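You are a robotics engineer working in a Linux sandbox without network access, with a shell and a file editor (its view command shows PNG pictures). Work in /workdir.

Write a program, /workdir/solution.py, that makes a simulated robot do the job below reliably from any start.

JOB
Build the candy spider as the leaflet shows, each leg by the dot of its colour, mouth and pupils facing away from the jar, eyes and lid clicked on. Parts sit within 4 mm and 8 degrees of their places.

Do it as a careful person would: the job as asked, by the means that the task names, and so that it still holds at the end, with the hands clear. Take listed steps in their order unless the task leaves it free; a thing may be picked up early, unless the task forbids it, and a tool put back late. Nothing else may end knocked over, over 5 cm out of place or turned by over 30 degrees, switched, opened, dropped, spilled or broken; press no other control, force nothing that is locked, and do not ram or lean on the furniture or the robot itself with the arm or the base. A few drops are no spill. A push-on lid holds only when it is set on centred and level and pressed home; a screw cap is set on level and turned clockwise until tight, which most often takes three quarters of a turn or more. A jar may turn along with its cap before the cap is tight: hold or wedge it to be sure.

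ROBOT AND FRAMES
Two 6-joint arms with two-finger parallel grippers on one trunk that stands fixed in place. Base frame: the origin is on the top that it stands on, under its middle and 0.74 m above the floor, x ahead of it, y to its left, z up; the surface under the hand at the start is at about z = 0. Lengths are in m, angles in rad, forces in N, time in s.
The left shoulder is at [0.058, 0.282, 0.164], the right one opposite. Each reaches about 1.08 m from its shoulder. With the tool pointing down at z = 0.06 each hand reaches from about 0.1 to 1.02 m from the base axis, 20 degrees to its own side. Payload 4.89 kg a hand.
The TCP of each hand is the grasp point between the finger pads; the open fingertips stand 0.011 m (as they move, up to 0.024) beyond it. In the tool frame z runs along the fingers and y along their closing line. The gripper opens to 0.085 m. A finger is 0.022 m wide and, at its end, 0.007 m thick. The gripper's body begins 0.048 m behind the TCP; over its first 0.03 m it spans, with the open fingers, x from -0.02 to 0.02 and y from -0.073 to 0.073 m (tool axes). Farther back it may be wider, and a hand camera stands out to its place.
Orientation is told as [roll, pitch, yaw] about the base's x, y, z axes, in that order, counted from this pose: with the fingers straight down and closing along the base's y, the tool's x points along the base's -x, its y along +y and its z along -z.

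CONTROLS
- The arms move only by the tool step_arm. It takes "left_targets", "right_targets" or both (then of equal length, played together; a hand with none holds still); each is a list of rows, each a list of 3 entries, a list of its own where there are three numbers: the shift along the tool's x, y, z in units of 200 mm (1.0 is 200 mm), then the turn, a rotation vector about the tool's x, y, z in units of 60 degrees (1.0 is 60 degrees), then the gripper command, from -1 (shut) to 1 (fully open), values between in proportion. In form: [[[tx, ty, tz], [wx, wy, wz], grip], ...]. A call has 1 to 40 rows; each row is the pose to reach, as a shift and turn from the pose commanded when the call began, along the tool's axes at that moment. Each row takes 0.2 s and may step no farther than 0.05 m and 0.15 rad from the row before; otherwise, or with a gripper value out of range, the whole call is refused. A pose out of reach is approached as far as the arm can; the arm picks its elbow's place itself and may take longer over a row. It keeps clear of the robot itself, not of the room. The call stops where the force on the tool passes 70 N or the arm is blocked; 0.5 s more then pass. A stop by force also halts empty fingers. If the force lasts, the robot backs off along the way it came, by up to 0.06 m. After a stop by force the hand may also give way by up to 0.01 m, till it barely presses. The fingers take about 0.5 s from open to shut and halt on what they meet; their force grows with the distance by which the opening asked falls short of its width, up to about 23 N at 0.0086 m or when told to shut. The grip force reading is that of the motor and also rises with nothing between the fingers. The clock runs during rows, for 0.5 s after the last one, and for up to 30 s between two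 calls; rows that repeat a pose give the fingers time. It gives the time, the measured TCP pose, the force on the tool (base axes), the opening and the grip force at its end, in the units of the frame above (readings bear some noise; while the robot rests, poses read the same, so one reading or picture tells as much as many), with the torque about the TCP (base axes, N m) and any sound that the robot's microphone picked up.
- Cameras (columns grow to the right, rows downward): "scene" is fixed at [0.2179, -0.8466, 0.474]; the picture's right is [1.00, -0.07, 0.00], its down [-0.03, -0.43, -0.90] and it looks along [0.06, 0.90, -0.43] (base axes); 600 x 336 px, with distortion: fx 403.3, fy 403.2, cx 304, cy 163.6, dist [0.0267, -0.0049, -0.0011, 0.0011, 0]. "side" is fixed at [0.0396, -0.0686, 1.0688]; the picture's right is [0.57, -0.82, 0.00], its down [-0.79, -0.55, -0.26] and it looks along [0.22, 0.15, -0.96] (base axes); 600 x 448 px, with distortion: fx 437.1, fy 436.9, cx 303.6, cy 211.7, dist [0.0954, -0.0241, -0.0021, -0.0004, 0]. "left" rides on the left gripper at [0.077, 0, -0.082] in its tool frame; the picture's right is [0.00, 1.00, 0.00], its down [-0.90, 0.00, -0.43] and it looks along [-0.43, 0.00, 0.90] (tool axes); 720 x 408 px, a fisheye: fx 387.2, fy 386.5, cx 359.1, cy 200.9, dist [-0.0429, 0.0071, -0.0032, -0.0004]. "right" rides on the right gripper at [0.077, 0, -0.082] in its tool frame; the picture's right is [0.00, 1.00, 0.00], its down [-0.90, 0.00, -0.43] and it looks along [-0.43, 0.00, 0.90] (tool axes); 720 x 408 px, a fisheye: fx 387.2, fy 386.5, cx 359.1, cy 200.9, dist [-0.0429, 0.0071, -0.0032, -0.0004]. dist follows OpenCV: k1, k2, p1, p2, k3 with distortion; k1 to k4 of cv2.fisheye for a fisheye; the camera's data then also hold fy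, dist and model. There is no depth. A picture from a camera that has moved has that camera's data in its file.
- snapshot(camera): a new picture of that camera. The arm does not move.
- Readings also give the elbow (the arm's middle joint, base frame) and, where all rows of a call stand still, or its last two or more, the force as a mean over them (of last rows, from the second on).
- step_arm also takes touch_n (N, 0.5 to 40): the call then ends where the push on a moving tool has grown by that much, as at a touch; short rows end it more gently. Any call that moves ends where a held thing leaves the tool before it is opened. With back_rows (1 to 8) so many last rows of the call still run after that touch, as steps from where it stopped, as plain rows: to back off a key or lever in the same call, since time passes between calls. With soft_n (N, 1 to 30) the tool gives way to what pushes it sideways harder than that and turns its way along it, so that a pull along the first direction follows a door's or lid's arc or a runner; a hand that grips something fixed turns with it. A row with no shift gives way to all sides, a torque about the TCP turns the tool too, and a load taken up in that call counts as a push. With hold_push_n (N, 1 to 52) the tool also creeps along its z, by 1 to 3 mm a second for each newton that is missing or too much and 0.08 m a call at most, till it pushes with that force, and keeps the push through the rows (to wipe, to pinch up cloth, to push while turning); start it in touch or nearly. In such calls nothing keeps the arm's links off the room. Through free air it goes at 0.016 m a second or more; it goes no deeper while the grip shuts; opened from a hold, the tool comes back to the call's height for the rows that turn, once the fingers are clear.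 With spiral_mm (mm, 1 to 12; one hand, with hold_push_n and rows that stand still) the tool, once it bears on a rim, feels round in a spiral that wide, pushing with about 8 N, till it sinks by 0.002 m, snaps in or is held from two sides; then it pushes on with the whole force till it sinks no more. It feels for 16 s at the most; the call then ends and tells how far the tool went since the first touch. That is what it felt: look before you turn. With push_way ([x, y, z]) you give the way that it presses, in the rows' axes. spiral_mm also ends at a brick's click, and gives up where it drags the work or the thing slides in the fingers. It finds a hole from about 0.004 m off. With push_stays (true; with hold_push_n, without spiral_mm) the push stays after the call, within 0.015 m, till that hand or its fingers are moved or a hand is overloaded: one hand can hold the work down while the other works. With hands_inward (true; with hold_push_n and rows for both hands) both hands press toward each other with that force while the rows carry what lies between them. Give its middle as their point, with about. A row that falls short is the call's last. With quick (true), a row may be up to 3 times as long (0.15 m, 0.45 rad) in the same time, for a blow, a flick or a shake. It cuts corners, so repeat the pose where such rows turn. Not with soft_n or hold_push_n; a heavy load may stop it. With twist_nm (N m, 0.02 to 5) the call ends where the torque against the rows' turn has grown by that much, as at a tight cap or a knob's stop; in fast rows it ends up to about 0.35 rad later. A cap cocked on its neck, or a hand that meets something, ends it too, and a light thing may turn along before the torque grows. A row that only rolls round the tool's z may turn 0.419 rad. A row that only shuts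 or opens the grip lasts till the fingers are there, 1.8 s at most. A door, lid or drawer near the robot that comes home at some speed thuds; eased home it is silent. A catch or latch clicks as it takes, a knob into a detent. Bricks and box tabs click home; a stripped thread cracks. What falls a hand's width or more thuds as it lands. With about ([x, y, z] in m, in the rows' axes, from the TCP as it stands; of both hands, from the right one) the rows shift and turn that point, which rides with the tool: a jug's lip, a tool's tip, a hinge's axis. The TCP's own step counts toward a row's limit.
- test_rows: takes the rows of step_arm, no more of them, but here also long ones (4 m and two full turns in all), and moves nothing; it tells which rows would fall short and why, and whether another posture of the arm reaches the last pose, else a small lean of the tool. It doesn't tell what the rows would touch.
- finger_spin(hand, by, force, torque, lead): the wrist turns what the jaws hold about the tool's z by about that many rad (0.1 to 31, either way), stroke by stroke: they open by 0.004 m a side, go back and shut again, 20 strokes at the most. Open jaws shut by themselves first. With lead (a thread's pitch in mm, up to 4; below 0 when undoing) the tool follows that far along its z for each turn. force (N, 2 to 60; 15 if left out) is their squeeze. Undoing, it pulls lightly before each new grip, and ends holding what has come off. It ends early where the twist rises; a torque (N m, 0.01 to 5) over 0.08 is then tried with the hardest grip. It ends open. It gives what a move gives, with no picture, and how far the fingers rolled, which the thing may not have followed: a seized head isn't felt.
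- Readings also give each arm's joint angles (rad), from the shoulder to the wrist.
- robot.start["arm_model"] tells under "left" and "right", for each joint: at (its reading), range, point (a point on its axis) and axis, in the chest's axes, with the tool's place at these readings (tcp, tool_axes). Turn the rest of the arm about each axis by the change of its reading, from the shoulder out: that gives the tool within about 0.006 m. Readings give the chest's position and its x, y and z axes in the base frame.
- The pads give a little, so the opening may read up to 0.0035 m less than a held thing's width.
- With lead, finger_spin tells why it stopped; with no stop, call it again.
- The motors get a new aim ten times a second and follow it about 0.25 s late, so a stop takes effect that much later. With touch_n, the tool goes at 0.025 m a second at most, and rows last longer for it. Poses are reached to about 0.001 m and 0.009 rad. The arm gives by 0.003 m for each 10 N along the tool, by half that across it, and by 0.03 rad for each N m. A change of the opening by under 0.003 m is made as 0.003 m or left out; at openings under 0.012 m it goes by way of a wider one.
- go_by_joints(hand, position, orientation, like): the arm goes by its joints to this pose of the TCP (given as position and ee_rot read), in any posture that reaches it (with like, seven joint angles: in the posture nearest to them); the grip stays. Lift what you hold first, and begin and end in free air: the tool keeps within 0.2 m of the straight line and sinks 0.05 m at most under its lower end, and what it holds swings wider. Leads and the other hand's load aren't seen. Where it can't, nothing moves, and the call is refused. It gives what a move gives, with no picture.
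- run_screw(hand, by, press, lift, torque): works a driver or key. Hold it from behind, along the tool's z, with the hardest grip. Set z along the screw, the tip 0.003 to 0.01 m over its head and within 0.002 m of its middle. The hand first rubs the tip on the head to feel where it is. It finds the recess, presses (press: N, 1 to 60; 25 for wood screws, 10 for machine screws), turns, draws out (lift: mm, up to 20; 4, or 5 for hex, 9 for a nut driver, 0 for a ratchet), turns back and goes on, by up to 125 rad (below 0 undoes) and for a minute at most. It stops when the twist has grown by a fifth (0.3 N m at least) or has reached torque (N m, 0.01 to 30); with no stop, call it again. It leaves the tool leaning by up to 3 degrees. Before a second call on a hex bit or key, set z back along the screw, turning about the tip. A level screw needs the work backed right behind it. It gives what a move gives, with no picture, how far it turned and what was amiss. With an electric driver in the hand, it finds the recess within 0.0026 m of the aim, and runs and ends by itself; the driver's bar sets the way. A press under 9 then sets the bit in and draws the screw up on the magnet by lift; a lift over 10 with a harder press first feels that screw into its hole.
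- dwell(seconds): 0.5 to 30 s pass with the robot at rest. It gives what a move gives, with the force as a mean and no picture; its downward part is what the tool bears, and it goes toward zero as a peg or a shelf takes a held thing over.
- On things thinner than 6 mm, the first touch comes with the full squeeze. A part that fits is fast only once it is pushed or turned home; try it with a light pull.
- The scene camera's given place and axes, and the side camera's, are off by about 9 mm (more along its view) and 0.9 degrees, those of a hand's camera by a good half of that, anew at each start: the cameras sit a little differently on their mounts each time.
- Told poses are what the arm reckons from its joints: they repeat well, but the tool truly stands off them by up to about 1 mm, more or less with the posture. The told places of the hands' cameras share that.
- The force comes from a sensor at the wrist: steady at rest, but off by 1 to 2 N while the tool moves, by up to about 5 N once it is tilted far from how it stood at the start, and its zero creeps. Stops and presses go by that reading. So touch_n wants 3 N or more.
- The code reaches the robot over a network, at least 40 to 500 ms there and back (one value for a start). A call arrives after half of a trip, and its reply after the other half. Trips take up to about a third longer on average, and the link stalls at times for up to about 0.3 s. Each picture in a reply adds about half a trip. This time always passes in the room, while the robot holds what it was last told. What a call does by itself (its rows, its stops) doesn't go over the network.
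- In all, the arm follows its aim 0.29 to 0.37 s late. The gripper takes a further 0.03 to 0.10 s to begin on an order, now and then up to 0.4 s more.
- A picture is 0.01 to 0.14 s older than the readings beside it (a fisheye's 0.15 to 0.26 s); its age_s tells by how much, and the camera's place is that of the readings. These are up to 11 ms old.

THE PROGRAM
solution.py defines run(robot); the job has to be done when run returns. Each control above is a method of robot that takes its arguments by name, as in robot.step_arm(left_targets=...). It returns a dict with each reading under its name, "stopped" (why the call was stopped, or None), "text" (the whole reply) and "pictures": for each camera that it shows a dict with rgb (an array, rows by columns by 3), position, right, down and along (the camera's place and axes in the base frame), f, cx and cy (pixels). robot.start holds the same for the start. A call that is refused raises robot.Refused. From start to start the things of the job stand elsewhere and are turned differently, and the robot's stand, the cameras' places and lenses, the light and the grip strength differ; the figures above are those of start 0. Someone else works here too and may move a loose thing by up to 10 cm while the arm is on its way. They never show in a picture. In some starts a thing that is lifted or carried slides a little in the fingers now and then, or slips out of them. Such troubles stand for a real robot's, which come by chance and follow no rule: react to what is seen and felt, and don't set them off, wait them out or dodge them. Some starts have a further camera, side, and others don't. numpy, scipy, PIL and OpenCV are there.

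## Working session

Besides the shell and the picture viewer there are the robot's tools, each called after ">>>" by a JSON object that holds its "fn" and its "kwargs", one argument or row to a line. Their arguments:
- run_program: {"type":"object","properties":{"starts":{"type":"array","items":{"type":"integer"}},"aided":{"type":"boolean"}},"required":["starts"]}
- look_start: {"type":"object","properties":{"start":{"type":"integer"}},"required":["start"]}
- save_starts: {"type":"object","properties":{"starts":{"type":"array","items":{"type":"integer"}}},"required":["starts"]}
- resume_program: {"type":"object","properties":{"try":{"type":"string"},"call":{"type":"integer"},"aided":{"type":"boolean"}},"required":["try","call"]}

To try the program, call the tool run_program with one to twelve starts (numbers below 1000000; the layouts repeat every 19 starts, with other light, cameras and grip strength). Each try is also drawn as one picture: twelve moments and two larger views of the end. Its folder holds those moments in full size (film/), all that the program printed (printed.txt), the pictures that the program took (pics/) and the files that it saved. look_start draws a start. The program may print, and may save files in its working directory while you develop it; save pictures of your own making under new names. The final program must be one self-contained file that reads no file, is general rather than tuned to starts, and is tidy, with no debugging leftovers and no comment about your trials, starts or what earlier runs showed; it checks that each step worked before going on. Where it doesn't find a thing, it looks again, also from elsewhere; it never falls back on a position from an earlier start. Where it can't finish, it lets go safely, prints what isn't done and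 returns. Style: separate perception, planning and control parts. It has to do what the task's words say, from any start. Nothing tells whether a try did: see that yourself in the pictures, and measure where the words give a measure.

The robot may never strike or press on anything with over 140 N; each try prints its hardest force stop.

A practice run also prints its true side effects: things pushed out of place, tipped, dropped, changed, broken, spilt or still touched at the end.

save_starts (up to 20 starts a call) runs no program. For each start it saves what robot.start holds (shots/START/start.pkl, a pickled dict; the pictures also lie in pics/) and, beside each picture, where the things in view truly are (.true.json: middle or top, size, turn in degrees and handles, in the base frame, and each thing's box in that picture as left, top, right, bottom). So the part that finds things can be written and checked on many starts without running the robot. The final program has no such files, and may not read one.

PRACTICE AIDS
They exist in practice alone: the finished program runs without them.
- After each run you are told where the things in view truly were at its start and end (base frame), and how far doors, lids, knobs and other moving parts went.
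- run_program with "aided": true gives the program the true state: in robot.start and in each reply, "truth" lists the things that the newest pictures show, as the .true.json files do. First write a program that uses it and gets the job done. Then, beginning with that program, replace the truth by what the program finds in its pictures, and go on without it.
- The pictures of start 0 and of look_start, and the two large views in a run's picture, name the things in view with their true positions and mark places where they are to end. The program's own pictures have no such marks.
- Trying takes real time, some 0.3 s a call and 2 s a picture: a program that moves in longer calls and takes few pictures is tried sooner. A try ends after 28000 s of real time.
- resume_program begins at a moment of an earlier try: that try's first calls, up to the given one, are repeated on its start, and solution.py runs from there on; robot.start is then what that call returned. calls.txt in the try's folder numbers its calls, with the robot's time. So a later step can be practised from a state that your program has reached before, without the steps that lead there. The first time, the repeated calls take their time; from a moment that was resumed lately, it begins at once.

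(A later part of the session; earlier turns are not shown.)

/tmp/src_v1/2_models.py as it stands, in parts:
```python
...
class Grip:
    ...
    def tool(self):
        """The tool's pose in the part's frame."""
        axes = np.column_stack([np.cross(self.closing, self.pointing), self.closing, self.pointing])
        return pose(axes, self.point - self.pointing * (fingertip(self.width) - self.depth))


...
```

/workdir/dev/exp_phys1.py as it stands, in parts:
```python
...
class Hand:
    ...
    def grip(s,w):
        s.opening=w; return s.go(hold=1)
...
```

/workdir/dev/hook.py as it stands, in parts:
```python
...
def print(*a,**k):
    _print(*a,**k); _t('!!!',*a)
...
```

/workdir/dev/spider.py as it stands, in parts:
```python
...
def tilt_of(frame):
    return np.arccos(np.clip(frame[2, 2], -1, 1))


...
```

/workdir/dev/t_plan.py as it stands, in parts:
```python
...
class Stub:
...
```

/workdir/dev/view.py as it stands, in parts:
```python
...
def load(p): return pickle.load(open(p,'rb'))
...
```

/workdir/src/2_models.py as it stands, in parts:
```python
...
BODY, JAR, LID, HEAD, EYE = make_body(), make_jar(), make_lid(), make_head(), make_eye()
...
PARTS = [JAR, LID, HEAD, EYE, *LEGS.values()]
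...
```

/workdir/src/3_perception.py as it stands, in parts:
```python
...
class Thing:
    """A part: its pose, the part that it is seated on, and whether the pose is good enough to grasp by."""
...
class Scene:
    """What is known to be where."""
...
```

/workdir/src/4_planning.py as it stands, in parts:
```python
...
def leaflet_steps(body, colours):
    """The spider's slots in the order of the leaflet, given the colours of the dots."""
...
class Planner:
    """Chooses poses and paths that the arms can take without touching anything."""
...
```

```bash
cd /workdir && sed -n 300,600p src/3_*.py; cat dev/hook.py; cat dev/t_plan.py
```

```text
    """Each of the poses, moved at random about the model's middle by about shift and turn (per axis)."""
    moved = poses.copy()
    moved[:, :3, :3] = rot(random.normal(size=(len(poses), 3)) * turn) @ poses[:, :3, :3]
    moved[:, :3, 3] += (poses[:, :3, :3] - moved[:, :3, :3]) @ middle + random.normal(size=(len(poses), 3)) * shift
    return moved


def resting_poses(kind, place, floor, spread, count, upright, random):
    """Random poses in which a part might rest on the floor, with its middle near place."""
    downs = [-Z] if upright else kind.lies_on
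    axes = np.array([rot(swing(down, -Z)) for down in downs])
    heights = floor - (axes[:, 2] @ kind.model.outline.T).min(1)
    chosen = random.integers(len(axes), size=count)
    poses = np.tile(np.eye(4), (count, 1, 1))
    poses[:, :3, :3] = rot(random.uniform(0, 2 * np.pi, (count, 1)) * Z) @ axes[chosen]
    poses[:, :3, 3] = place + random.uniform(-spread, spread, (count, 3)) - poses[:, :3, :3] @ kind.model.middle
    poses[:, 2, 3] = heights[chosen]
    return poses


def climb(score, poses, keep, shift, turn):
    """The best few distinct ones of the poses, each moved uphill on the score; the best first."""
    model, random, best = score.model, np.random.default_rng(0), []
    landmarks = model.middle + model.radius * np.array([Z, -Z] if model.round else [Z, -Z, X, -X])
    for candidate in poses[np.argsort(-score(poses))[:300]]:
        if len(best) < keep and all(norm(apply(candidate, landmarks) - apply(other, landmarks)).max() > 0.5 * model.radius
                                    for other in best):
            best.append(candidate)
    best, rows = np.array(best), np.arange(len(best))
    for scale in 0.75 ** np.arange(8):
        tries = jostled(np.repeat(best, 30, axis=0), model.middle, shift * scale, turn * scale, random)
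        tries[::30] = best
        values = score(tries).reshape(-1, 30)
        best = tries[rows * 30 + values.argmax(1)]
    return best[np.argsort(-values.max(1))]


class Outline:
    """The visible outline of a model's pieces in one view, and the picture's edges across it."""

    def __init__(self, view, model, frame, solids, reach):
        self.view = view
        self.points, self.normals, pieces = self.trace(model, frame)
        self.pixels = view.project(apply(frame, self.points))
        keep = view.shows(self.pixels, 4) & self.visible(model, frame, solids, pieces) & (model.colours[pieces] != WEB)
        self.points, self.normals, self.pixels = self.points[keep], self.normals[keep], self.pixels[keep]
        self.colours = model.colours[pieces[keep]]
        self.offsets = np.arange(-4 * int(reach), 4 * int(reach) + 1) / 4
        self.edges = self.find_edges() if keep.any() else np.zeros((0, len(self.offsets)))

    def trace(self, model, frame):
        points, normals, pieces = [], [], []
        for index, corners in enumerate(model.corners):
            pixels = self.view.project(apply(frame, corners))
            ring = cv2.convexHull(pixels.astype(np.float32), returnPoints=False)[:, 0]
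            sides = pixels[np.roll(ring, -1)] - pixels[ring]
            lengths = norm(sides) + 1e-9
            ends = np.cumsum(lengths)
            count = int(np.clip(ends[-1] / 2.5, 8, 150))
            marks = (np.arange(count) + 0.5) / count * ends[-1]
            side = np.searchsorted(ends, marks)
            back = ((ends[side] - marks) / lengths[side])[:, None]
            points.append(corners[ring[side]] * back + corners[np.roll(ring, -1)[side]] * (1 - back))
            normals.append(unit(sides[side][:, ::-1] * (1, -1)))
            pieces += [index] * count
        return np.vstack(points), np.vstack(normals), np.array(pieces)

    def visible(self, model, frame, solids, pieces):
        """Whether each point is in sight and borders on another colour."""
        origin = self.view.pose[:3, 3]
        inner, outer = (self.view.rays(self.pixels + self.normals * step) for step in (-0.7, 1.5))
        own, beside = (model.depths(apply(inv(frame), origin), rays @ frame[:3, :3]) for rays in (inner, outer))
        distance = norm(apply(frame, self.points) - origin)
        keep = (own.argmin(1) == pieces) & (np.isinf(beside.min(1)) | (model.colours[beside.argmin(1)] != model.colours[pieces]))
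        for rays in (inner, outer):
            keep[keep] = self.view.reaches(rays[keep], distance[keep], solids)
        return keep

    def find_edges(self):
        """For each point and offset, from 0 to 1, how likely the piece's edge lies there."""
        steps = np.arange(self.offsets[0] - 3, self.offsets[-1] + 3.1, 0.25)
        lines = self.pixels[:, None] + self.normals[:, None] * steps[:, None]
        shades = np.sqrt(sample(self.view.image, lines))
        contrast = norm(shades[:, 6:] - shades[:, :-6])[:, 8:-8]
        middle = contrast[:, 1:-1]
        edges = (middle > contrast[:, :-2]) * (middle >= contrast[:, 2:]) * middle ** 2 / (middle ** 2 + 0.022 ** 2)
        sweet = np.isin(self.colours, (CANDY, GLASS))
        if sweet.any():
            beyond = cv2.dilate(np.pad(middle[sweet], ((0, 0), (0, 12)))[:, 12:], np.ones((1, 41), np.uint8), anchor=(0, 0))
            edges[sweet] *= np.minimum(1.5 * middle[sweet] ** 2 / (middle[sweet] ** 2 + beyond ** 2 + 1e-9), 1)
        for colour in set(self.colours) - {CANDY, GLASS, WHITE}:
            own = self.colours == colour
            like = sample(self.view.likeness(colour), lines[own])
            strongest = cv2.dilate(middle[own], np.ones((1, 25), np.uint8))
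            edges[own] *= np.clip(0.1 + 1.5 * (like[:, 3:-21] - like[:, 21:-3]), 0, 1) * middle[own] / (strongest + 1e-6)
        return edges

    def slopes(self, frame, pivot):
        """How far each point moves across the outline (px) for each of six small moves about pivot."""
        moves = [pivot @ twist(step) @ inv(pivot) @ frame for step in np.eye(6) * 1e-4]
        return np.column_stack([((self.view.project(apply(moved, self.points)) - self.pixels) * self.normals).sum(1) / 1e-4
                                for moved in moves])

    def match(self, expected, blur):
        """The offset of the edge near each expected offset, and the trust in it."""
        weights = self.edges * np.exp(-0.5 * ((self.offsets - expected[:, None]) / blur) ** 2)
        mass = weights.sum(1) + 1e-9
        return weights @ self.offsets / mass, np.minimum(mass, 1.0)


def best_shift(outlines, slopes, ranges):
    """The shift within ranges (per axis) that lays the outlines on the most edges."""
    axes = [np.linspace(-size, size, 2 * int(min(size / MM, 7)) + 1) * (size >= MM) for size in ranges]
    shifts = np.array(list(itertools.product(*axes)))
    total = np.zeros(len(shifts))
    for outline, slope in zip(outlines, slopes):
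        spread = np.minimum(outline.edges @ np.exp(-0.5 * ((outline.offsets[:, None] - outline.offsets) / 1.3) ** 2), 1)
        columns = ((slope[::2, :3] @ shifts.T - outline.offsets[0]) * 4).round().astype(int)
        total += np.take_along_axis(spread[::2], columns.clip(0, len(outline.offsets) - 1), 1).sum(0)
    return shifts[np.argmax(total * (1 - 0.05 * norm(shifts / np.maximum(ranges, MM)) ** 2))]


@dataclass
class Fit:
    """A fitted pose, and the share of its outline that lies on edges."""
    pose: np.ndarray
    support: float
    merit: float = 0.0


def fit_edges(model, start, views, solids, slack, pivot=None, firm=None):
    """Move a model from start till its outline lies on the pictures' edges.

    slack tells how far start may be off, along and about the axes of pivot (the base's axes at the
    model's middle if left out). With firm, start is off by no more than that unless the edges show
    so clearly. Each picture may be a little shifted, and show the outline a little wide or narrow.
    """
    own = pose(None, apply(start, model.middle)) if pivot is None else pivot
    loose = np.r_[slack, np.tile(PICTURE_SLACK, len(views))]
    frame, slack, moved = start, loose.copy(), np.zeros(len(loose))
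    scale = max(view.focal[0] / norm(view.pose[:3, 3] - apply(start, model.middle)) for view in views)
    wide = np.clip(1.3 * scale * slack[:3].max(), 6, 24)
    for stage, (reach, blurs) in enumerate(((wide, (2.5, 2, 2, 1.5, 1.5)), (5, (2, 1.5, 1.5, 1.2, 1)), (4, (1, 1, 1, 0.8, 0.8)))):
        pivot = shifted(own, own[:3, :3] @ moved[:3])
        outlines = [Outline(view, model, frame, solids, reach) for view in views]
        slopes = [np.hstack([outline.slopes(frame, pivot), np.kron(row, np.insert(outline.normals, 2, 1, axis=1))])
                  for outline, row in zip(outlines, np.eye(len(views)))]
        step, moved[6:] = np.r_[np.zeros(6), moved[6:]], 0
        if stage == 0:
            step[:3] = best_shift(outlines, slopes, slack[:3])
        for blur in blurs:
            offsets, trust = np.hstack([outline.match(slope @ step, blur) for outline, slope in zip(outlines, slopes)])
            weighted = np.vstack(slopes).T * trust * 0.5
            if firm is not None and stage > 0:
                slack[:6] = np.minimum(np.hypot(firm, DOUBT * (moved + step)[:6]), loose[:6])
            step = np.linalg.solve(weighted @ np.vstack(slopes) + np.diag(slack ** -2), weighted @ offsets - moved / slack ** 2)
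        frame, moved = pivot @ twist(step) @ inv(pivot) @ frame, moved + step
    return Fit(frame, trust.sum() / (len(trust) + 10))


def level_slack(shift, turn, height=0.5 * MM):
    """The slack of a part that stands upright at a known height."""
    return shift, shift, height, 0.004, 0.004, turn


def free_slack(shift, turn):
    return shift, shift, shift, turn, turn, turn


def locate(kind, place, spread, views, solids, floors, hint=None):
    """Fit a part with its middle within spread of place: at hint, or resting on one of the floors, upright or not."""
    model, random, slack, fits = kind.model, np.random.default_rng(0), 6 * MM, []
    if kind is EYE:
        globe = fit_edges(GLOBE, pose(None, place), views, solids, (spread, spread, spread, MM, MM, MM))
        place, spread, slack = globe.pose[:3, 3], 0.0, 1.5 * MM
        score = ShadeScore(model, views, solids, place)
        if place[2] > 0.03:
            floors = [place[2] - model.middle[2]]
    else:
        score = ColourScore(model, views, solids)

    def rate(start, slack, bonus=0.0):
        fit = fit_edges(model, start, views, solids, slack)
        fit.merit = fit.support + 0.5 * score(fit.pose[None])[0] + bonus
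        if bonus or not kind.stands or tilt_of(fit.pose) > kind.wobble:
            fits.append(fit)
            fits.sort(key=lambda fit: -fit.merit)

    if hint is not None:
        rate(hint, free_slack(3 * MM, 0.02), UPRIGHT_BONUS)
    for floor in floors if kind.stands else ():
        poses = resting_poses(kind, place, floor, spread, 500, True, random)
        for start in climb(score, poses, 1 if model.round else 2, spread / 4 * (X + Y), 0.2 * Z):
            rate(start, level_slack(slack, 0.15), UPRIGHT_BONUS)
    if kind is not BODY:
        poses = resting_poses(kind, place, floors[0], spread, 3000, False, random)
        if kind is EYE:
            poses[:, :3, 3] = place - poses[:, :3, :3] @ model.middle
        for start in climb(score, poses, 10, spread / 4, 0.2)[:4]:
            rate(start, free_slack(slack, 0.15))
    for _ in range(8):
        if tilt_of(fits[0].pose) > kind.wobble and kind is not EYE:
            rate(jostled(fits[0].pose[None], model.middle, MM, 0.1, random)[0], free_slack(4 * MM, 0.15))
    return fits[0]


def refit(kind, start, views, solids, pivot, firm):
    """Fit a part that should be within firm of start, but may have slid, and turned most easily about the y of pivot."""
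    model = kind.model
    slack = np.array(firm) + (3 * MM, 3 * MM, 3 * MM, firm[3], 0.04, firm[5])
    if kind is EYE:
        return fit_edges(model, start, views, solids, free_slack(4 * MM, 0.005), pivot, firm)
    local, random = pose(pivot[:3, :3].T), np.random.default_rng(0)
    guesses = inv(local) @ jostled(np.tile(local @ start, (400, 1, 1)), model.middle, 5 * MM, 3 * slack[3:], random)
    other = climb(ColourScore(model, views, solids), guesses, 2, 2 * MM, slack[3])[0]
    near = fit_edges(model, start, views, solids, slack, pivot, firm)
    far = fit_edges(model, other, views, solids, slack, pivot)
    return far if far.support > near.support + 0.07 else near


def refit_seated(kind, seat, views, solids):
    return refit(kind, seat, views, solids, seat, free_slack(0.7 * MM, 0.012))


def refit_held(kind, grip, tool, views, solids):
    firm = 0.5 * MM, 0.3 * MM, 0.5 * MM, grip.play, max(grip.play, 0.006), grip.play
    return refit(kind, tool @ inv(grip.tool), views, solids, tool @ pose(None, Z * (fingertip(grip.width) - 0.011)), firm)


def register(views, body, solids):
    """Fit the body in the first view, and shift the other views so that they show it there too."""
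    fits = [fit_edges(BODY.model, body, [view], solids, level_slack(4 * MM, 0.04, 0.1 * MM)) for view in views]
    for view, fit in zip(views[1:], fits[1:]):
        if min(fit.support, fits[0].support) > BODY.proof:
            view.tool = fits[0].pose @ inv(fit.pose) @ view.tool
    return fits[0] if fits[0].support > BODY.proof else max(fits, key=lambda fit: fit.support)


def leg_in_stand(stand, views):
    """The kind of leg that best matches what the pictures show in a stand."""
    guesses = jostled(np.tile(stand, (30, 1, 1)), 0 * Z, (MM, MM, 0), 0.03 * Z, np.random.default_rng(0))
    return max(LEGS.values(), key=lambda kind: ColourScore(kind.model, views, [])(guesses).max())


def dot_colours(body, views):
    """The colour of the dot by each of the body's leg holes."""
    dots = apply(body, [0.0255 * heading(azimuth) for azimuth, _ in LEG_PLACES])
    votes = [sum(sample(view.likeness(colour), view.project(dots)[None])[0] for view in views) for colour in LEGS]
    return [list(LEGS)[index] for index in np.argmax(votes, axis=0)]


def calibrate(camera, views, body):
    """Find the camera's true place on its tool from views of the body's dots; gives the body's pose."""
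    matches, random = [], np.random.default_rng(0)
    for view in views:
        score = ColourScore(BODY.model, [view], [])
        guesses = jostled(np.tile(body, (400, 1, 1)), 0 * Z, (0.012, 0.012, 0), 0.03 * Z, random)
        guess = climb(score, guesses, 2, np.array([3, 3, 6]) * MM, 0.02 * Z)[0]
        fit = fit_edges(BODY.model, guess, [view], [], (3 * MM, 3 * MM, 5 * MM, 0.02, 0.02, 0.05))
        outline = Outline(view, BODY.model, fit.pose, [], 3)
        offsets, trust = outline.match(np.zeros(len(outline.points)), 1.0)
        dots = outline.colours != DARK
        if dots.sum() > 40 and trust[dots].mean() > 0.4:
            found = outline.pixels + outline.normals * offsets[:, None]
            matches.append((view, outline.points[dots], outline.normals[dots], found[dots], np.sqrt(trust[dots])))
    if len(matches) < 5:
        return None

    def placed(values):
        return pose(rot(Z * values[9]), values[6:9])

    def misses(values):
        mount = NOMINAL_MOUNT @ twist(values[:6])
        rows = [((view.project(apply(placed(values), points), view.tool @ mount) - found) * normals).sum(1) * trust
                for view, points, normals, found, trust in matches]
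        return np.concatenate(rows + [[(values[8] - BODY_TOP) / (0.3 * MM)]])

    values = np.r_[np.zeros(6), body[:3, 3], np.arctan2(body[1, 0], body[0, 0])]
    for loss in ('linear', 'soft_l1'):
        values = least_squares(misses, values, x_scale=MM, loss=loss, f_scale=0.5).x
    camera.mount = NOMINAL_MOUNT @ twist(values[:6])
    return placed(values)




# ---------------- development trace (not part of the program) ----------------
import pickle as _pk, time as _tm, traceback as _tb, os as _os, json as _js
np.set_printoptions(linewidth=200,suppress=True,precision=4)
_LOG=[]; _TR=open('trace.txt','w'); _N=[0,0]; _TRUTH={}; _CFG=globals().get('_CFG',{})
_NAMES={'spider body':BODY,'globe jar':JAR,'cobweb lid':LID,'spider head':HEAD,'googly eye':EYE,'short spider leg':LEGS[ORANGE],'long spider leg':LEGS[PURPLE]}
_KINDS={k.name:k for k in _NAMES.values()}
def _t(*a): _print(*a,file=_TR,flush=True)
_print=print
def print(*a,**k):
    _print(*a,**k); _t('!!!',*a)
class _Robot:
    def __init__(s,r): s.r=r; s.start=r.start; s.truth=None; s.last=r.start; s.seen=[]
    def snapshot(s,**k):
        r=s.r.snapshot(**k); _N[0]+=1; s.truth=r.get('truth'); s.pic=r['pictures'][k['camera']]; return r
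    def step_arm(s,**k):
        side='left' if 'left_targets' in k else 'right'; rows=k[side+'_targets']
        r=s.last=s.r.step_arm(**k); _N[0]+=1
        extra=[l for l in r['text'].split('\n') if l.strip() and not l.startswith(('left_','right_','left joints','right joints','chest','time','stopped'))]
        _t(f'    #{_N[0]} {side[0]} n{len(rows)} t{r["time"]:.0f}',np.array(r[side+'_position']),'F',np.array(r[side+'_ft_force']),'w',r[side+'_grip_width'],{a:b for a,b in k.items() if 'targets' not in a} or '',(r['stopped'] or '')[:80],extra or '')
        return r
    def __getattr__(s,n): return getattr(s.r,n)
_look=Hand.look
def _hlook(h):
    v=_look(h); pic=dict(h.robot.pic); pic['rgb']=cv2.imencode('.jpg',pic['rgb'],[1,97,cv2.IMWRITE_JPEG_SAMPLING_FACTOR,cv2.IMWRITE_JPEG_SAMPLING_FACTOR_444])[1]
    v.n=_N[0]; v.truth=h.robot.truth
    _LOG.append(dict(n=v.n,pic=pic,side=h.side,tool=h.tool,width=h.width,other=(h.other.tool,h.other.width),truth=v.truth,camera=dict(h.camera.__dict__)))
    return v
Hand.look=_hlook
def _key(m):
    for k in _NAMES.values():
        if k.model is m: return k.name
    return 'leaflet' if m is LEAFLET else STANDS.index(m)
def _err(kind,T,views):
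    tr=[t for v in views for t in (v.truth or []) if _NAMES.get(t['name']) is kind]
    if not tr: return ''
    mid=apply(T,kind.model.middle); t=min(tr[::-1],key=lambda t:norm(np.array(t['centre'])-mid))
    yaw=np.degrees(np.arctan2(T[1,0],T[0,0]))-(t['yaw']+(90 if kind is BODY else 0 if 'leg' in kind.name else -90))
    return f'ERR {((mid-t["centre"])*1000).round(1)} '+('' if kind.model.round else f'yaw {(yaw+180)%360-180:.1f} ')+f'tilt {np.degrees(tilt_of(T)):.1f}/{t["tilt"]}'
def _rec(fn,views,solids,**k): _LOG.append(dict(fn=fn,views=[(v.n,v.tool) for v in views],solids=[(_key(m),T) for m,T in solids],**k))
_locate=locate
def locate(kind,place,spread,views,solids,floors,hint=None):
    t0=_tm.time(); f=_locate(kind,place,spread,views,solids,floors,hint)
    _rec('locate',views,solids,kind=kind.name,place=place,spread=spread,floors=floors,hint=hint,out=f.pose,support=f.support)
    _t(f'  locate {kind.name} {[v.n for v in views]} at {apply(f.pose,kind.model.middle).round(4)} tilt {np.degrees(tilt_of(f.pose)):.0f} s{f.support:.2f} m{f.merit:.2f}',_err(kind,f.pose,views),f'{_tm.time()-t0:.1f}s'); return f
_refit=refit
def refit(kind,start,views,solids,*a):
    f=_refit(kind,start,views,solids,*a)
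    _rec('refit',views,solids,kind=kind.name,start=start,out=f.pose,support=f.support,more=a,held=a[1][1]<0.5*MM)
    _t(f'  refit {kind.name} {[v.n for v in views]} d {(start[:3,:3].T@(apply(f.pose,kind.model.middle)-apply(start,kind.model.middle))*1000).round(1)} r {np.degrees(rotvec(start[:3,:3].T@f.pose[:3,:3])).round(1)} s{f.support:.2f}',_err(kind,f.pose,views)); return f
_register=register
def register(views,body,solids):
    _rec('register',views,solids,start=body); before=[v.tool for v in views]; f=_register(views,body,solids)
    _t(f'  register d {((f.pose-body)[:2,3]*1000).round(1)} r {np.degrees(rotvec(f.pose[:3,:3]@body[:3,:3].T))[2]:.2f} s{f.support:.2f} others',*[((apply(v.tool@inv(b),body[:3,3])-body[:3,3])*1000).round(1)[:2] for v,b in zip(views[1:],before[1:])],_err(BODY,f.pose,views)); return f
def _wrap(cls,name,show):
    fn=getattr(cls,name)
    def w(s,*a,**k):
        t0=_tm.time(); r=fn(s,*a,**k); _t(show(s,r,*a),f'{_tm.time()-t0:.1f}s'); return r
    setattr(cls,name,w)
def _mv(m): return f'{m.hand.side} cl {m.grip.tool[:3,1].round(2)} po {m.grip.tool[:3,2].round(2)} at {m.grip.tool[:3,3].round(3)} open {m.opening:.3f} goal {m.goal[:3,3].round(3)} tilt {np.degrees(tilt_of(m.goal)):.0f}' if m else 'None'
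_wrap(Planner,'choose',lambda s,m,th,goals,*a:f'  choose {th.kind.name} of {len(goals)}: '+_mv(m))
_wrap(Planner,'handover',lambda s,m,*a:'  handover '+(' | '.join(map(_mv,m)) if m else 'None'))
_wrap(Hand,'lower',lambda s,r,h,*a:f'  lower short {(s.load.thing.pose[2,3]-h)*1000:.1f}')
_misfit=misfit
def misfit(thing,frame):
    r=_misfit(thing,frame); T=inv(frame)@thing.pose; tip=thing.kind.model.outline[:,2].min()*Z
    _t(f'  misfit {thing.kind.name} {r[0]*1000:.1f}mm {np.degrees(r[1]):.1f}deg tip {((apply(T,tip)-tip)*1000).round(1)} rot {np.degrees(rotvec(T[:3,:3])).round(1)}'); return r
_confirm=Scout.confirm
def _sconfirm(s,hand,thing):
    global fit_edges
    fe=fit_edges
    def spy(model,start,views,solids,*a):
        f=fe(model,start,views,solids,*a); _rec('confirm',views,solids,kind=thing.kind.name,start=start,out=f.pose,support=f.support)
        _t(f'  confirm {thing.kind.name} {[v.n for v in views]} d {((f.pose-start)[:3,3]*1000).round(1)} s{f.support:.2f}',_err(thing.kind,f.pose,views)); return f
    fit_edges=spy
    try: return _confirm(s,hand,thing)
    finally: fit_edges=fe
Scout.confirm=_sconfirm
def _state(b):
    T=b.scene.things; ix=lambda t: None if t is None else T.index(t)
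    return dict(things=[(t.kind.name,t.pose,ix(t.base),t.sure) for t in T],board=b.scene.board,slots=[ix(s.thing) for s in b.slots],colours=b._colours,
                hands=[(dict(h.camera.__dict__),h.tool,h.aim,h.width,h.opening) for h in b.hands],last={k:v for k,v in b.hands[0].robot.last.items() if k!='pictures'})
_fill=Builder.fill
def _bfill(s,slot):
    _t(f'== {slot.name} (call {_N[0]}, {_tm.time()-_T0:.0f}s)'); _LOG.append(dict(state=_state(s),call=_N[0],slot=slot.name))
    if _CFG.get('stop') and _CFG['stop'](s,slot): raise SystemExit
    return _fill(s,slot)
Builder.fill=_bfill
_first=Scout.first_look
def _sfirst(s):
    S=_CFG.get('state')
    if not S: c=_first(s)
    else:
        T=[Thing(_KINDS[k],P,None,sure) for k,P,_,sure in S['things']]
        for t,(_,_,b,_) in zip(T,S['things']): t.base=None if b is None else T[b]
        s.body.pose=T[0].pose
        for t in T: t.base=s.body if t.base is T[0] else t.base
        s.scene.things[:]=[s.body]+T[1:]; s.scene.board=S['board']; c=S['colours']
        for h,(cam,h.tool,h.aim,h.width,h.opening) in zip(s.hands,S['hands']): h.camera.__dict__.update(cam)
    _B[0]._colours=c; return c
Scout.first_look=_sfirst
_steps=leaflet_steps
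def leaflet_steps(body,colours):
    slots=_steps(body,colours); S=_CFG.get('state')
    for slot,i in zip(slots,S['slots'] if S else []): slot.thing=None if i is None else _B[0].scene.things[i]
    return slots
_persist=Builder.persist
def _bpersist(s,slot):
    if slot.thing is None and not (_CFG.get('skip') and _CFG['skip'](slot)): _persist(s,slot)
Builder.persist=_bpersist
_B=[None]; _T0=_tm.time()
def run(robot):
    R=_Robot(robot)
    if _CFG.get('resume'):
        path,call=_CFG['resume']; _N[0]=call
        _CFG['state']=[e['state'] for e in _pk.load(open(f'/workdir/runs/{path}/log.pkl','rb')) if e.get('call')==call][-1]; R.start=R.last=_CFG['state']['last']
    try: _B[0]=Builder(R); _B[0].build()
    except SystemExit: pass
    except Exception: _t(_tb.format_exc()); raise
    finally: _pk.dump(_LOG,open('log.pkl','wb')); _t('END',_N[0],f'{_tm.time()-_T0:.0f}s')
from data import *; import time,re,sys
# offline: can every slot be planned in every layout?
class Stub:
    def __init__(s,side): s.side=side; s.camera=Camera(); s.load=None; s.width=s.opening=OPEN
txt=open('/workdir/layouts.txt').read().split('== ')[1:]
def make(blk):
    sc=Scene(); L,R=Stub('left'),Stub('right'); L.other,R.other=R,L; P=Planner(sc,[L,R]); L.tool,R.tool=P.parking(L),P.parking(R)
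    for line in blk.splitlines()[1:]:
        m=re.match(r'\s*([a-z ]+?) \[(.*?)\] \[.*?\] (\S+) (\S+)',line)
        if m and m[1] in KINDS and 'leg' not in m[1]:
            k=KINDS[m[1]]; A=rot(Z*np.radians(float(m[3])+(90 if k is BODY else -90))); c=np.array(eval(m[2]))
            T=pose(A,c-A@k.model.middle); T[2,3]=(0.006 if c[2]-k.model.middle[2]+k.model.outline[:,2].min()>0.003 else 0)-k.model.outline[:,2].min()
            sc.things.append(Thing(k,T))
    body=[t for t in sc.things if t.kind is BODY][0]; sc.board=shifted(body.pose,-Z*body.pose[2,3])
    for st in LEG_STANDS: sc.things.append(Thing(LEGS[ORANGE if st[1,3]<0 else PURPLE],sc.board@st))
    return sc,P,body
def simulate(P,m,th):
    """route checks for a Move"""
    h=m.hand; tool=th.pose@m.grip.tool; h.opening=h.width=OPEN
    r1=P.route(h,shifted(tool,-APPROACH*tool[:3,2]))
    h.tool=shifted(tool,Z*(th.kind.stroke+0.012)); h.width=m.grip.width; h.opening=0; h.load=Load(th,m.grip,inv(m.grip.tool)); th.pose=h.tool@h.load.hold
    goal=shifted(P.hover(th.kind,m.goal),4*MM*Z)@m.grip.tool
    r2=P.route(h,goal); h.tool=goal; th.pose=goal@h.load.hold; ob=next(P.observer_poses(h),None); d=None if ob is None else unit(apply(ob,NOMINAL_MOUNT[:3,3])-th.middle)@goal[:3,:3]; info='(-)' if ob is None else f'({d[0]*10:.0f},{abs(d[1])*10:.0f}{"" if P.route(h.other,ob) else "!"})'; h.load=None; t=m.goal@m.grip.tool; h.tool=shifted(t,-APPROACH*t[:3,2]); h.width=h.opening=m.grip.width+RELEASE; th.pose=m.goal
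    r3=P.route(h,P.parking(h)); h.tool=P.parking(h); h.width=h.opening=OPEN
    return info+''.join('' if r else f'[R{i+1}]' for i,r in enumerate((r1,r2,r3)))
if __name__=='__main__':
  for blk in txt:
    n=int(blk.split()[0]); sc,P,body=make(blk)
    out=[]; t0=time.time()
    for slot in leaflet_steps(body,[c for _,c in LEG_PLACES]):
        c=[t for t in sc.things if t.kind is slot.kind and t.base is None]
        if not c: out.append('?'); slot.thing=Thing(slot.kind,slot.pose); continue
        th=min(c,key=lambda t:norm(t.middle-slot.pose[:3,3])); m=P.to_seat(th,slot)
        if m is None:
            r=P.to_rest(th); out.append(slot.name+':'+('rest'+simulate(P,r,th) if r else 'NONE'))
            m=P.to_seat(th,slot)
        if m is None: out.append('NONE')
        else:
            tool=m.goal@m.grip.tool; cam=apply(tool,NOMINAL_MOUNT[:3,3]); out.append(f'{m.hand.side[0]}{np.degrees(np.arccos(-tool[2,2])):.0f}{"i" if norm((cam-body.pose[:3,3])[:2])<norm((tool-body.pose)[:2,3]) else "o"}'+simulate(P,m,th))
        th.pose=slot.pose if m is None else m.goal; th.base=slot.base.thing; slot.thing=th
    print(n,' '.join(out),round(time.time()-t0,1),flush=True)
```

```bash
cd /workdir && cat dev/data.py | head -40; cat dev/logs.py; cat dev/sub.py; cat > dev/st.py <<'EOF'
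from data import *; import pickle,time
from t_plan import Stub
KN={k.name:k for k in [BODY]+PARTS}
def states(run): return [(e['call'],e['slot']) for e in pickle.load(open(f'/workdir/runs/{run}/log.pkl','rb')) if 'state' in e]
def restore(run,call,which=-1):
    S=[e['state'] for e in pickle.load(open(f'/workdir/runs/{run}/log.pkl','rb')) if e.get('call')==call][which]
    sc=Scene(); T=[Thing(KN[k],P,None,sure) for k,P,_,sure in S['things']]
    for t,(_,_,b,_) in zip(T,S['things']): t.base=None if b is None else T[b]
    sc.things=T; sc.board=S['board']
    L,R=Stub('left'),Stub('right'); L.other,R.other=R,L; P=Planner(sc,[L,R])
    for h,(cam,h.tool,h.aim,h.width,h.opening) in zip((L,R),S['hands']): h.camera.__dict__.update(cam)
    slots=leaflet_steps(T[0],S['colours'])
    for s,i in zip(slots,S['slots']): s.thing=None if i is None else T[i]
    return sc,P,slots
def mv(m): return f'{m.hand.side} cl {m.grip.tool[:3,1].round(2)} po {m.grip.tool[:3,2].round(2)} at {m.grip.tool[:3,3].round(3)} open {m.opening:.3f} goal {m.goal[:3,3].round(3)} tilt {np.degrees(tilt_of(m.goal)):.0f}' if m else 'None'
EOF
./py - <<'EOF'
from st import *
for r in ('019_start4','019_start11','019_start14','019_start8'): print(r,states(r))
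EOF
```

```text
import glob,pickle,sys; sys.path.insert(0,'/workdir/dev')
from spider import *
from view import sheet,grid,gam
np.set_printoptions(linewidth=200,suppress=True,precision=4)
SETS={int(d.split('start')[1]):d for d in sorted(glob.glob('/workdir/runs/01[23]_start*'))}
def load_views(path):
    cams={'left':Camera(),'right':Camera()}; out=[]
    for e in pickle.load(open(path+'/log.pkl','rb')):
        if 'pic' not in e: continue
        pic=dict(e['pic']); pic['rgb']=cv2.imdecode(pic['rgb'],1)
        v=View(pic,cams[e['side']],e['tool'],[(gripper_model(round(w/MM),T is e['tool']),T) for T,w in ((e['tool'],e['width']),e['other'])])
        v.tag,v.side,v.truth,v.entry=e['tag'],e['side'],e['truth'],e; out.append(v)
    balance_colours([v for v in out if v.tag=="over"])
    return out
KINDS={'spider body':BODY,'globe jar':JAR,'cobweb lid':LID,'spider head':HEAD,'googly eye':EYE,'short spider leg':LEGS[ORANGE],'long spider leg':LEGS[PURPLE]}
def truth_things(V):
    seen={}
    for v in V:
        for t in v.truth:
            if t['name'] in KINDS: seen[(t['name'],round(t['centre'][0],2),round(t['centre'][1],2))]=t
    out=[]
    for t in seen.values():
        k=KINDS[t['name']]; A=rot(Z*np.radians(t['yaw']+(90 if k is BODY else 0 if 'leg' in k.name else -90)))
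        th=Thing(k,pose(A,np.array(t['centre'])-A@k.model.middle)); th.t=t; out.append(th)
    return out
def calibrated(s):
    V=load_views(SETS[s]); M=pickle.load(open('/workdir/dev/mounts.pkl','rb'))[s]
    for v in V: v.camera.mount=M[v.side]
    return V
def overlay(v,model,T,r=None,size=300,solids=()):
    c=v.project(apply(T,model.middle)); r=r or int(1.15*model.radius*387/norm(v.pose[:3,3]-apply(T,model.middle))); k=size/(2*r)
    M=np.array([[k,0,(r-c[0])*k],[0,k,(r-c[1])*k]]); im=cv2.warpAffine(gam(v.rgb,0.8),M,(size,size),flags=cv2.INTER_CUBIC)
    o=Outline(v,model,T,solids,3); off,tr=o.match(np.zeros(len(o.points)),1.0)
    for p,t in zip(o.pixels@M[:,:2].T+M[:,2],tr): cv2.circle(im,tuple(p.round().astype(int)),1,(0,255,0) if t>0.4 else (255,0,0),-1)
    return im
from data import *
NAMES={k.name:k for k in KINDS.values()}
class Log:
    def __init__(s,run):
        s.path=glob.glob(f'/workdir/runs/{run}')[0]; s.L=pickle.load(open(s.path+'/log.pkl','rb')); s.pics={e['n']:e for e in s.L if 'pic' in e}; s.calls=[e for e in s.L if 'fn' in e]
        s.cams={}
        for side in SIDES:
            c=Camera(); c.__dict__.update([e for e in s.pics.values() if e['side']==side][-1]['camera']); s.cams[side]=c
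    def view(s,n,tool=None):
        e=s.pics[n]; pic=dict(e['pic']); pic['rgb']=cv2.imdecode(pic['rgb'],1)
        v=View(pic,s.cams[e['side']],e['tool'] if tool is None else tool,[(gripper_model(round(e['width']/MM),True),e['tool']),(gripper_model(round(e['other'][1]/MM)),e['other'][0])])
        v.n,v.truth,v.side=n,e['truth'],e['side']; return v
    def args(s,c):
        return [s.view(n,T) for n,T in c['views']],[(NAMES[k].model if k in NAMES else LEAFLET if k=='leaflet' else STANDS[k],T) for k,T in c['solids']]
    def call(s,n,fn=None): return [c for c in s.calls if c['views'] and n in [a for a,_ in c['views']] and (c['fn']==fn if fn else c['fn']!='register')][-1]
    def show(s,ns,name='o',size=400,cols=4,r=None):
        ims=[];lab=[]
        for n in ns:
            c=s.call(n); V,S=s.args(c)
            for v in V: ims.append(overlay(v,NAMES[c['kind']].model,c['out'],size=size,solids=S,r=r)); lab.append(v.n)
        sheet(ims,cols,name,1,lab)
    def raw(s,ns,name='o',cols=2,scale=1): sheet([gam(s.view(n).rgb,0.8) for n in ns],cols,name,scale,ns)
def sub(path, old, new, count=1):
    path='/workdir/src/'+{'g':'1_geometry','m':'2_models','p':'3_perception','q':'4_planning','c':'5_control','j':'6_job'}[path]+'.py' if len(path)==1 else path
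    s=open(path).read(); assert old in s, (path, old); open(path,'w').write(s.replace(old,new,count))
def between(path, a, b, new):
    path='/workdir/src/'+{'g':'1_geometry','m':'2_models','p':'3_perception','q':'4_planning','c':'5_control','j':'6_job'}[path]+'.py'
    s=open(path).read(); i=s.index(a); j=s.index(b,i+1) if b else len(s); open(path,'w').write(s[:i]+new+s[j:])
019_start4 [(53, 'jar'), (80, 'lid'), (116, 'orange leg at -73 degrees'), (136, 'orange leg at -107 degrees'), (157, 'orange leg at 73 degrees'), (178, 'orange leg at 107 degrees'), (200, 'purple leg at 39 degrees'), (225, 'purple leg at 39 degrees'), (259, 'purple leg at -39 degrees'), (282, 'purple leg at 141 degrees'), (303, 'purple leg at -141 degrees'), (326, 'purple leg at -141 degrees'), (359, 'head'), (367, 'head'), (373, 'head'), (379, 'head'), (385, 'head'), (391, 'head'), (398, 'head'), (405, 'head'), (412, 'head'), (419, 'head')]
019_start11 [(51, 'jar'), (78, 'lid'), (113, 'orange leg at -73 degrees'), (134, 'orange leg at -107 degrees'), (156, 'orange leg at 73 degrees'), (179, 'orange leg at 107 degrees'), (202, 'purple leg at 39 degrees'), (225, 'purple leg at -39 degrees'), (246, 'purple leg at 141 degrees'), (267, 'purple leg at -141 degrees'), (290, 'head'), (304, 'head'), (319, 'head'), (325, 'head'), (331, 'head'), (337, 'head'), (344, 'head'), (350, 'head'), (356, 'head'), (362, 'head')]
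019_start14 [(51, 'jar'), (79, 'lid'), (114, 'orange leg at -73 degrees'), (134, 'orange leg at -107 degrees'), (156, 'orange leg at 73 degrees'), (178, 'orange leg at 107 degrees'), (200, 'purple leg at 39 degrees'), (224, 'purple leg at -39 degrees'), (244, 'purple leg at 141 degrees'), (269, 'purple leg at 141 degrees'), (269, 'purple leg at 141 degrees'), (275, 'purple leg at 141 degrees'), (283, 'purple leg at 141 degrees'), (293, 'purple leg at 141 degrees'), (300, 'purple leg at 141 degrees'), (307, 'purple leg at 141 degrees'), (314, 'purple leg at 141 degrees'), (321, 'purple leg at 141 degrees'), (328, 'purple leg at -141 degrees'), (335, 'purple leg at -141 degrees'), (341, 'purple leg at -141 degrees'), (349, 'purple leg at -141 degrees'), (356, 'purple leg at -141 degrees'), (364, 'purple leg at -141 degrees'), (374, 'purple leg at -141 degrees'), (381, 'purple leg at -141 degrees'), (388, 'purple leg at -141 degrees'), (395, 'purple leg at -141 degrees'), (402, 'head'), (430, 'left eye'), (487, 'right eye'), (515, 'right eye'), (515, 'right eye'), (534, 'right eye'), (543, 'right eye'), (552, 'right eye'), (561, 'right eye'), (570, 'right eye'), (579, 'right eye'), (588, 'right eye')]
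019_start8 [(53, 'jar'), (81, 'lid'), (115, 'orange leg at -73 degrees'), (136, 'orange leg at -107 degrees'), (158, 'orange leg at 73 degrees'), (180, 'orange leg at 107 degrees'), (202, 'purple leg at 39 degrees'), (225, 'purple leg at -39 degrees'), (245, 'purple leg at 141 degrees'), (266, 'purple leg at -141 degrees'), (288, 'head'), (308, 'head'), (334, 'left eye'), (387, 'right eye'), (397, 'right eye'), (407, 'right eye'), (426, 'right eye')]
```

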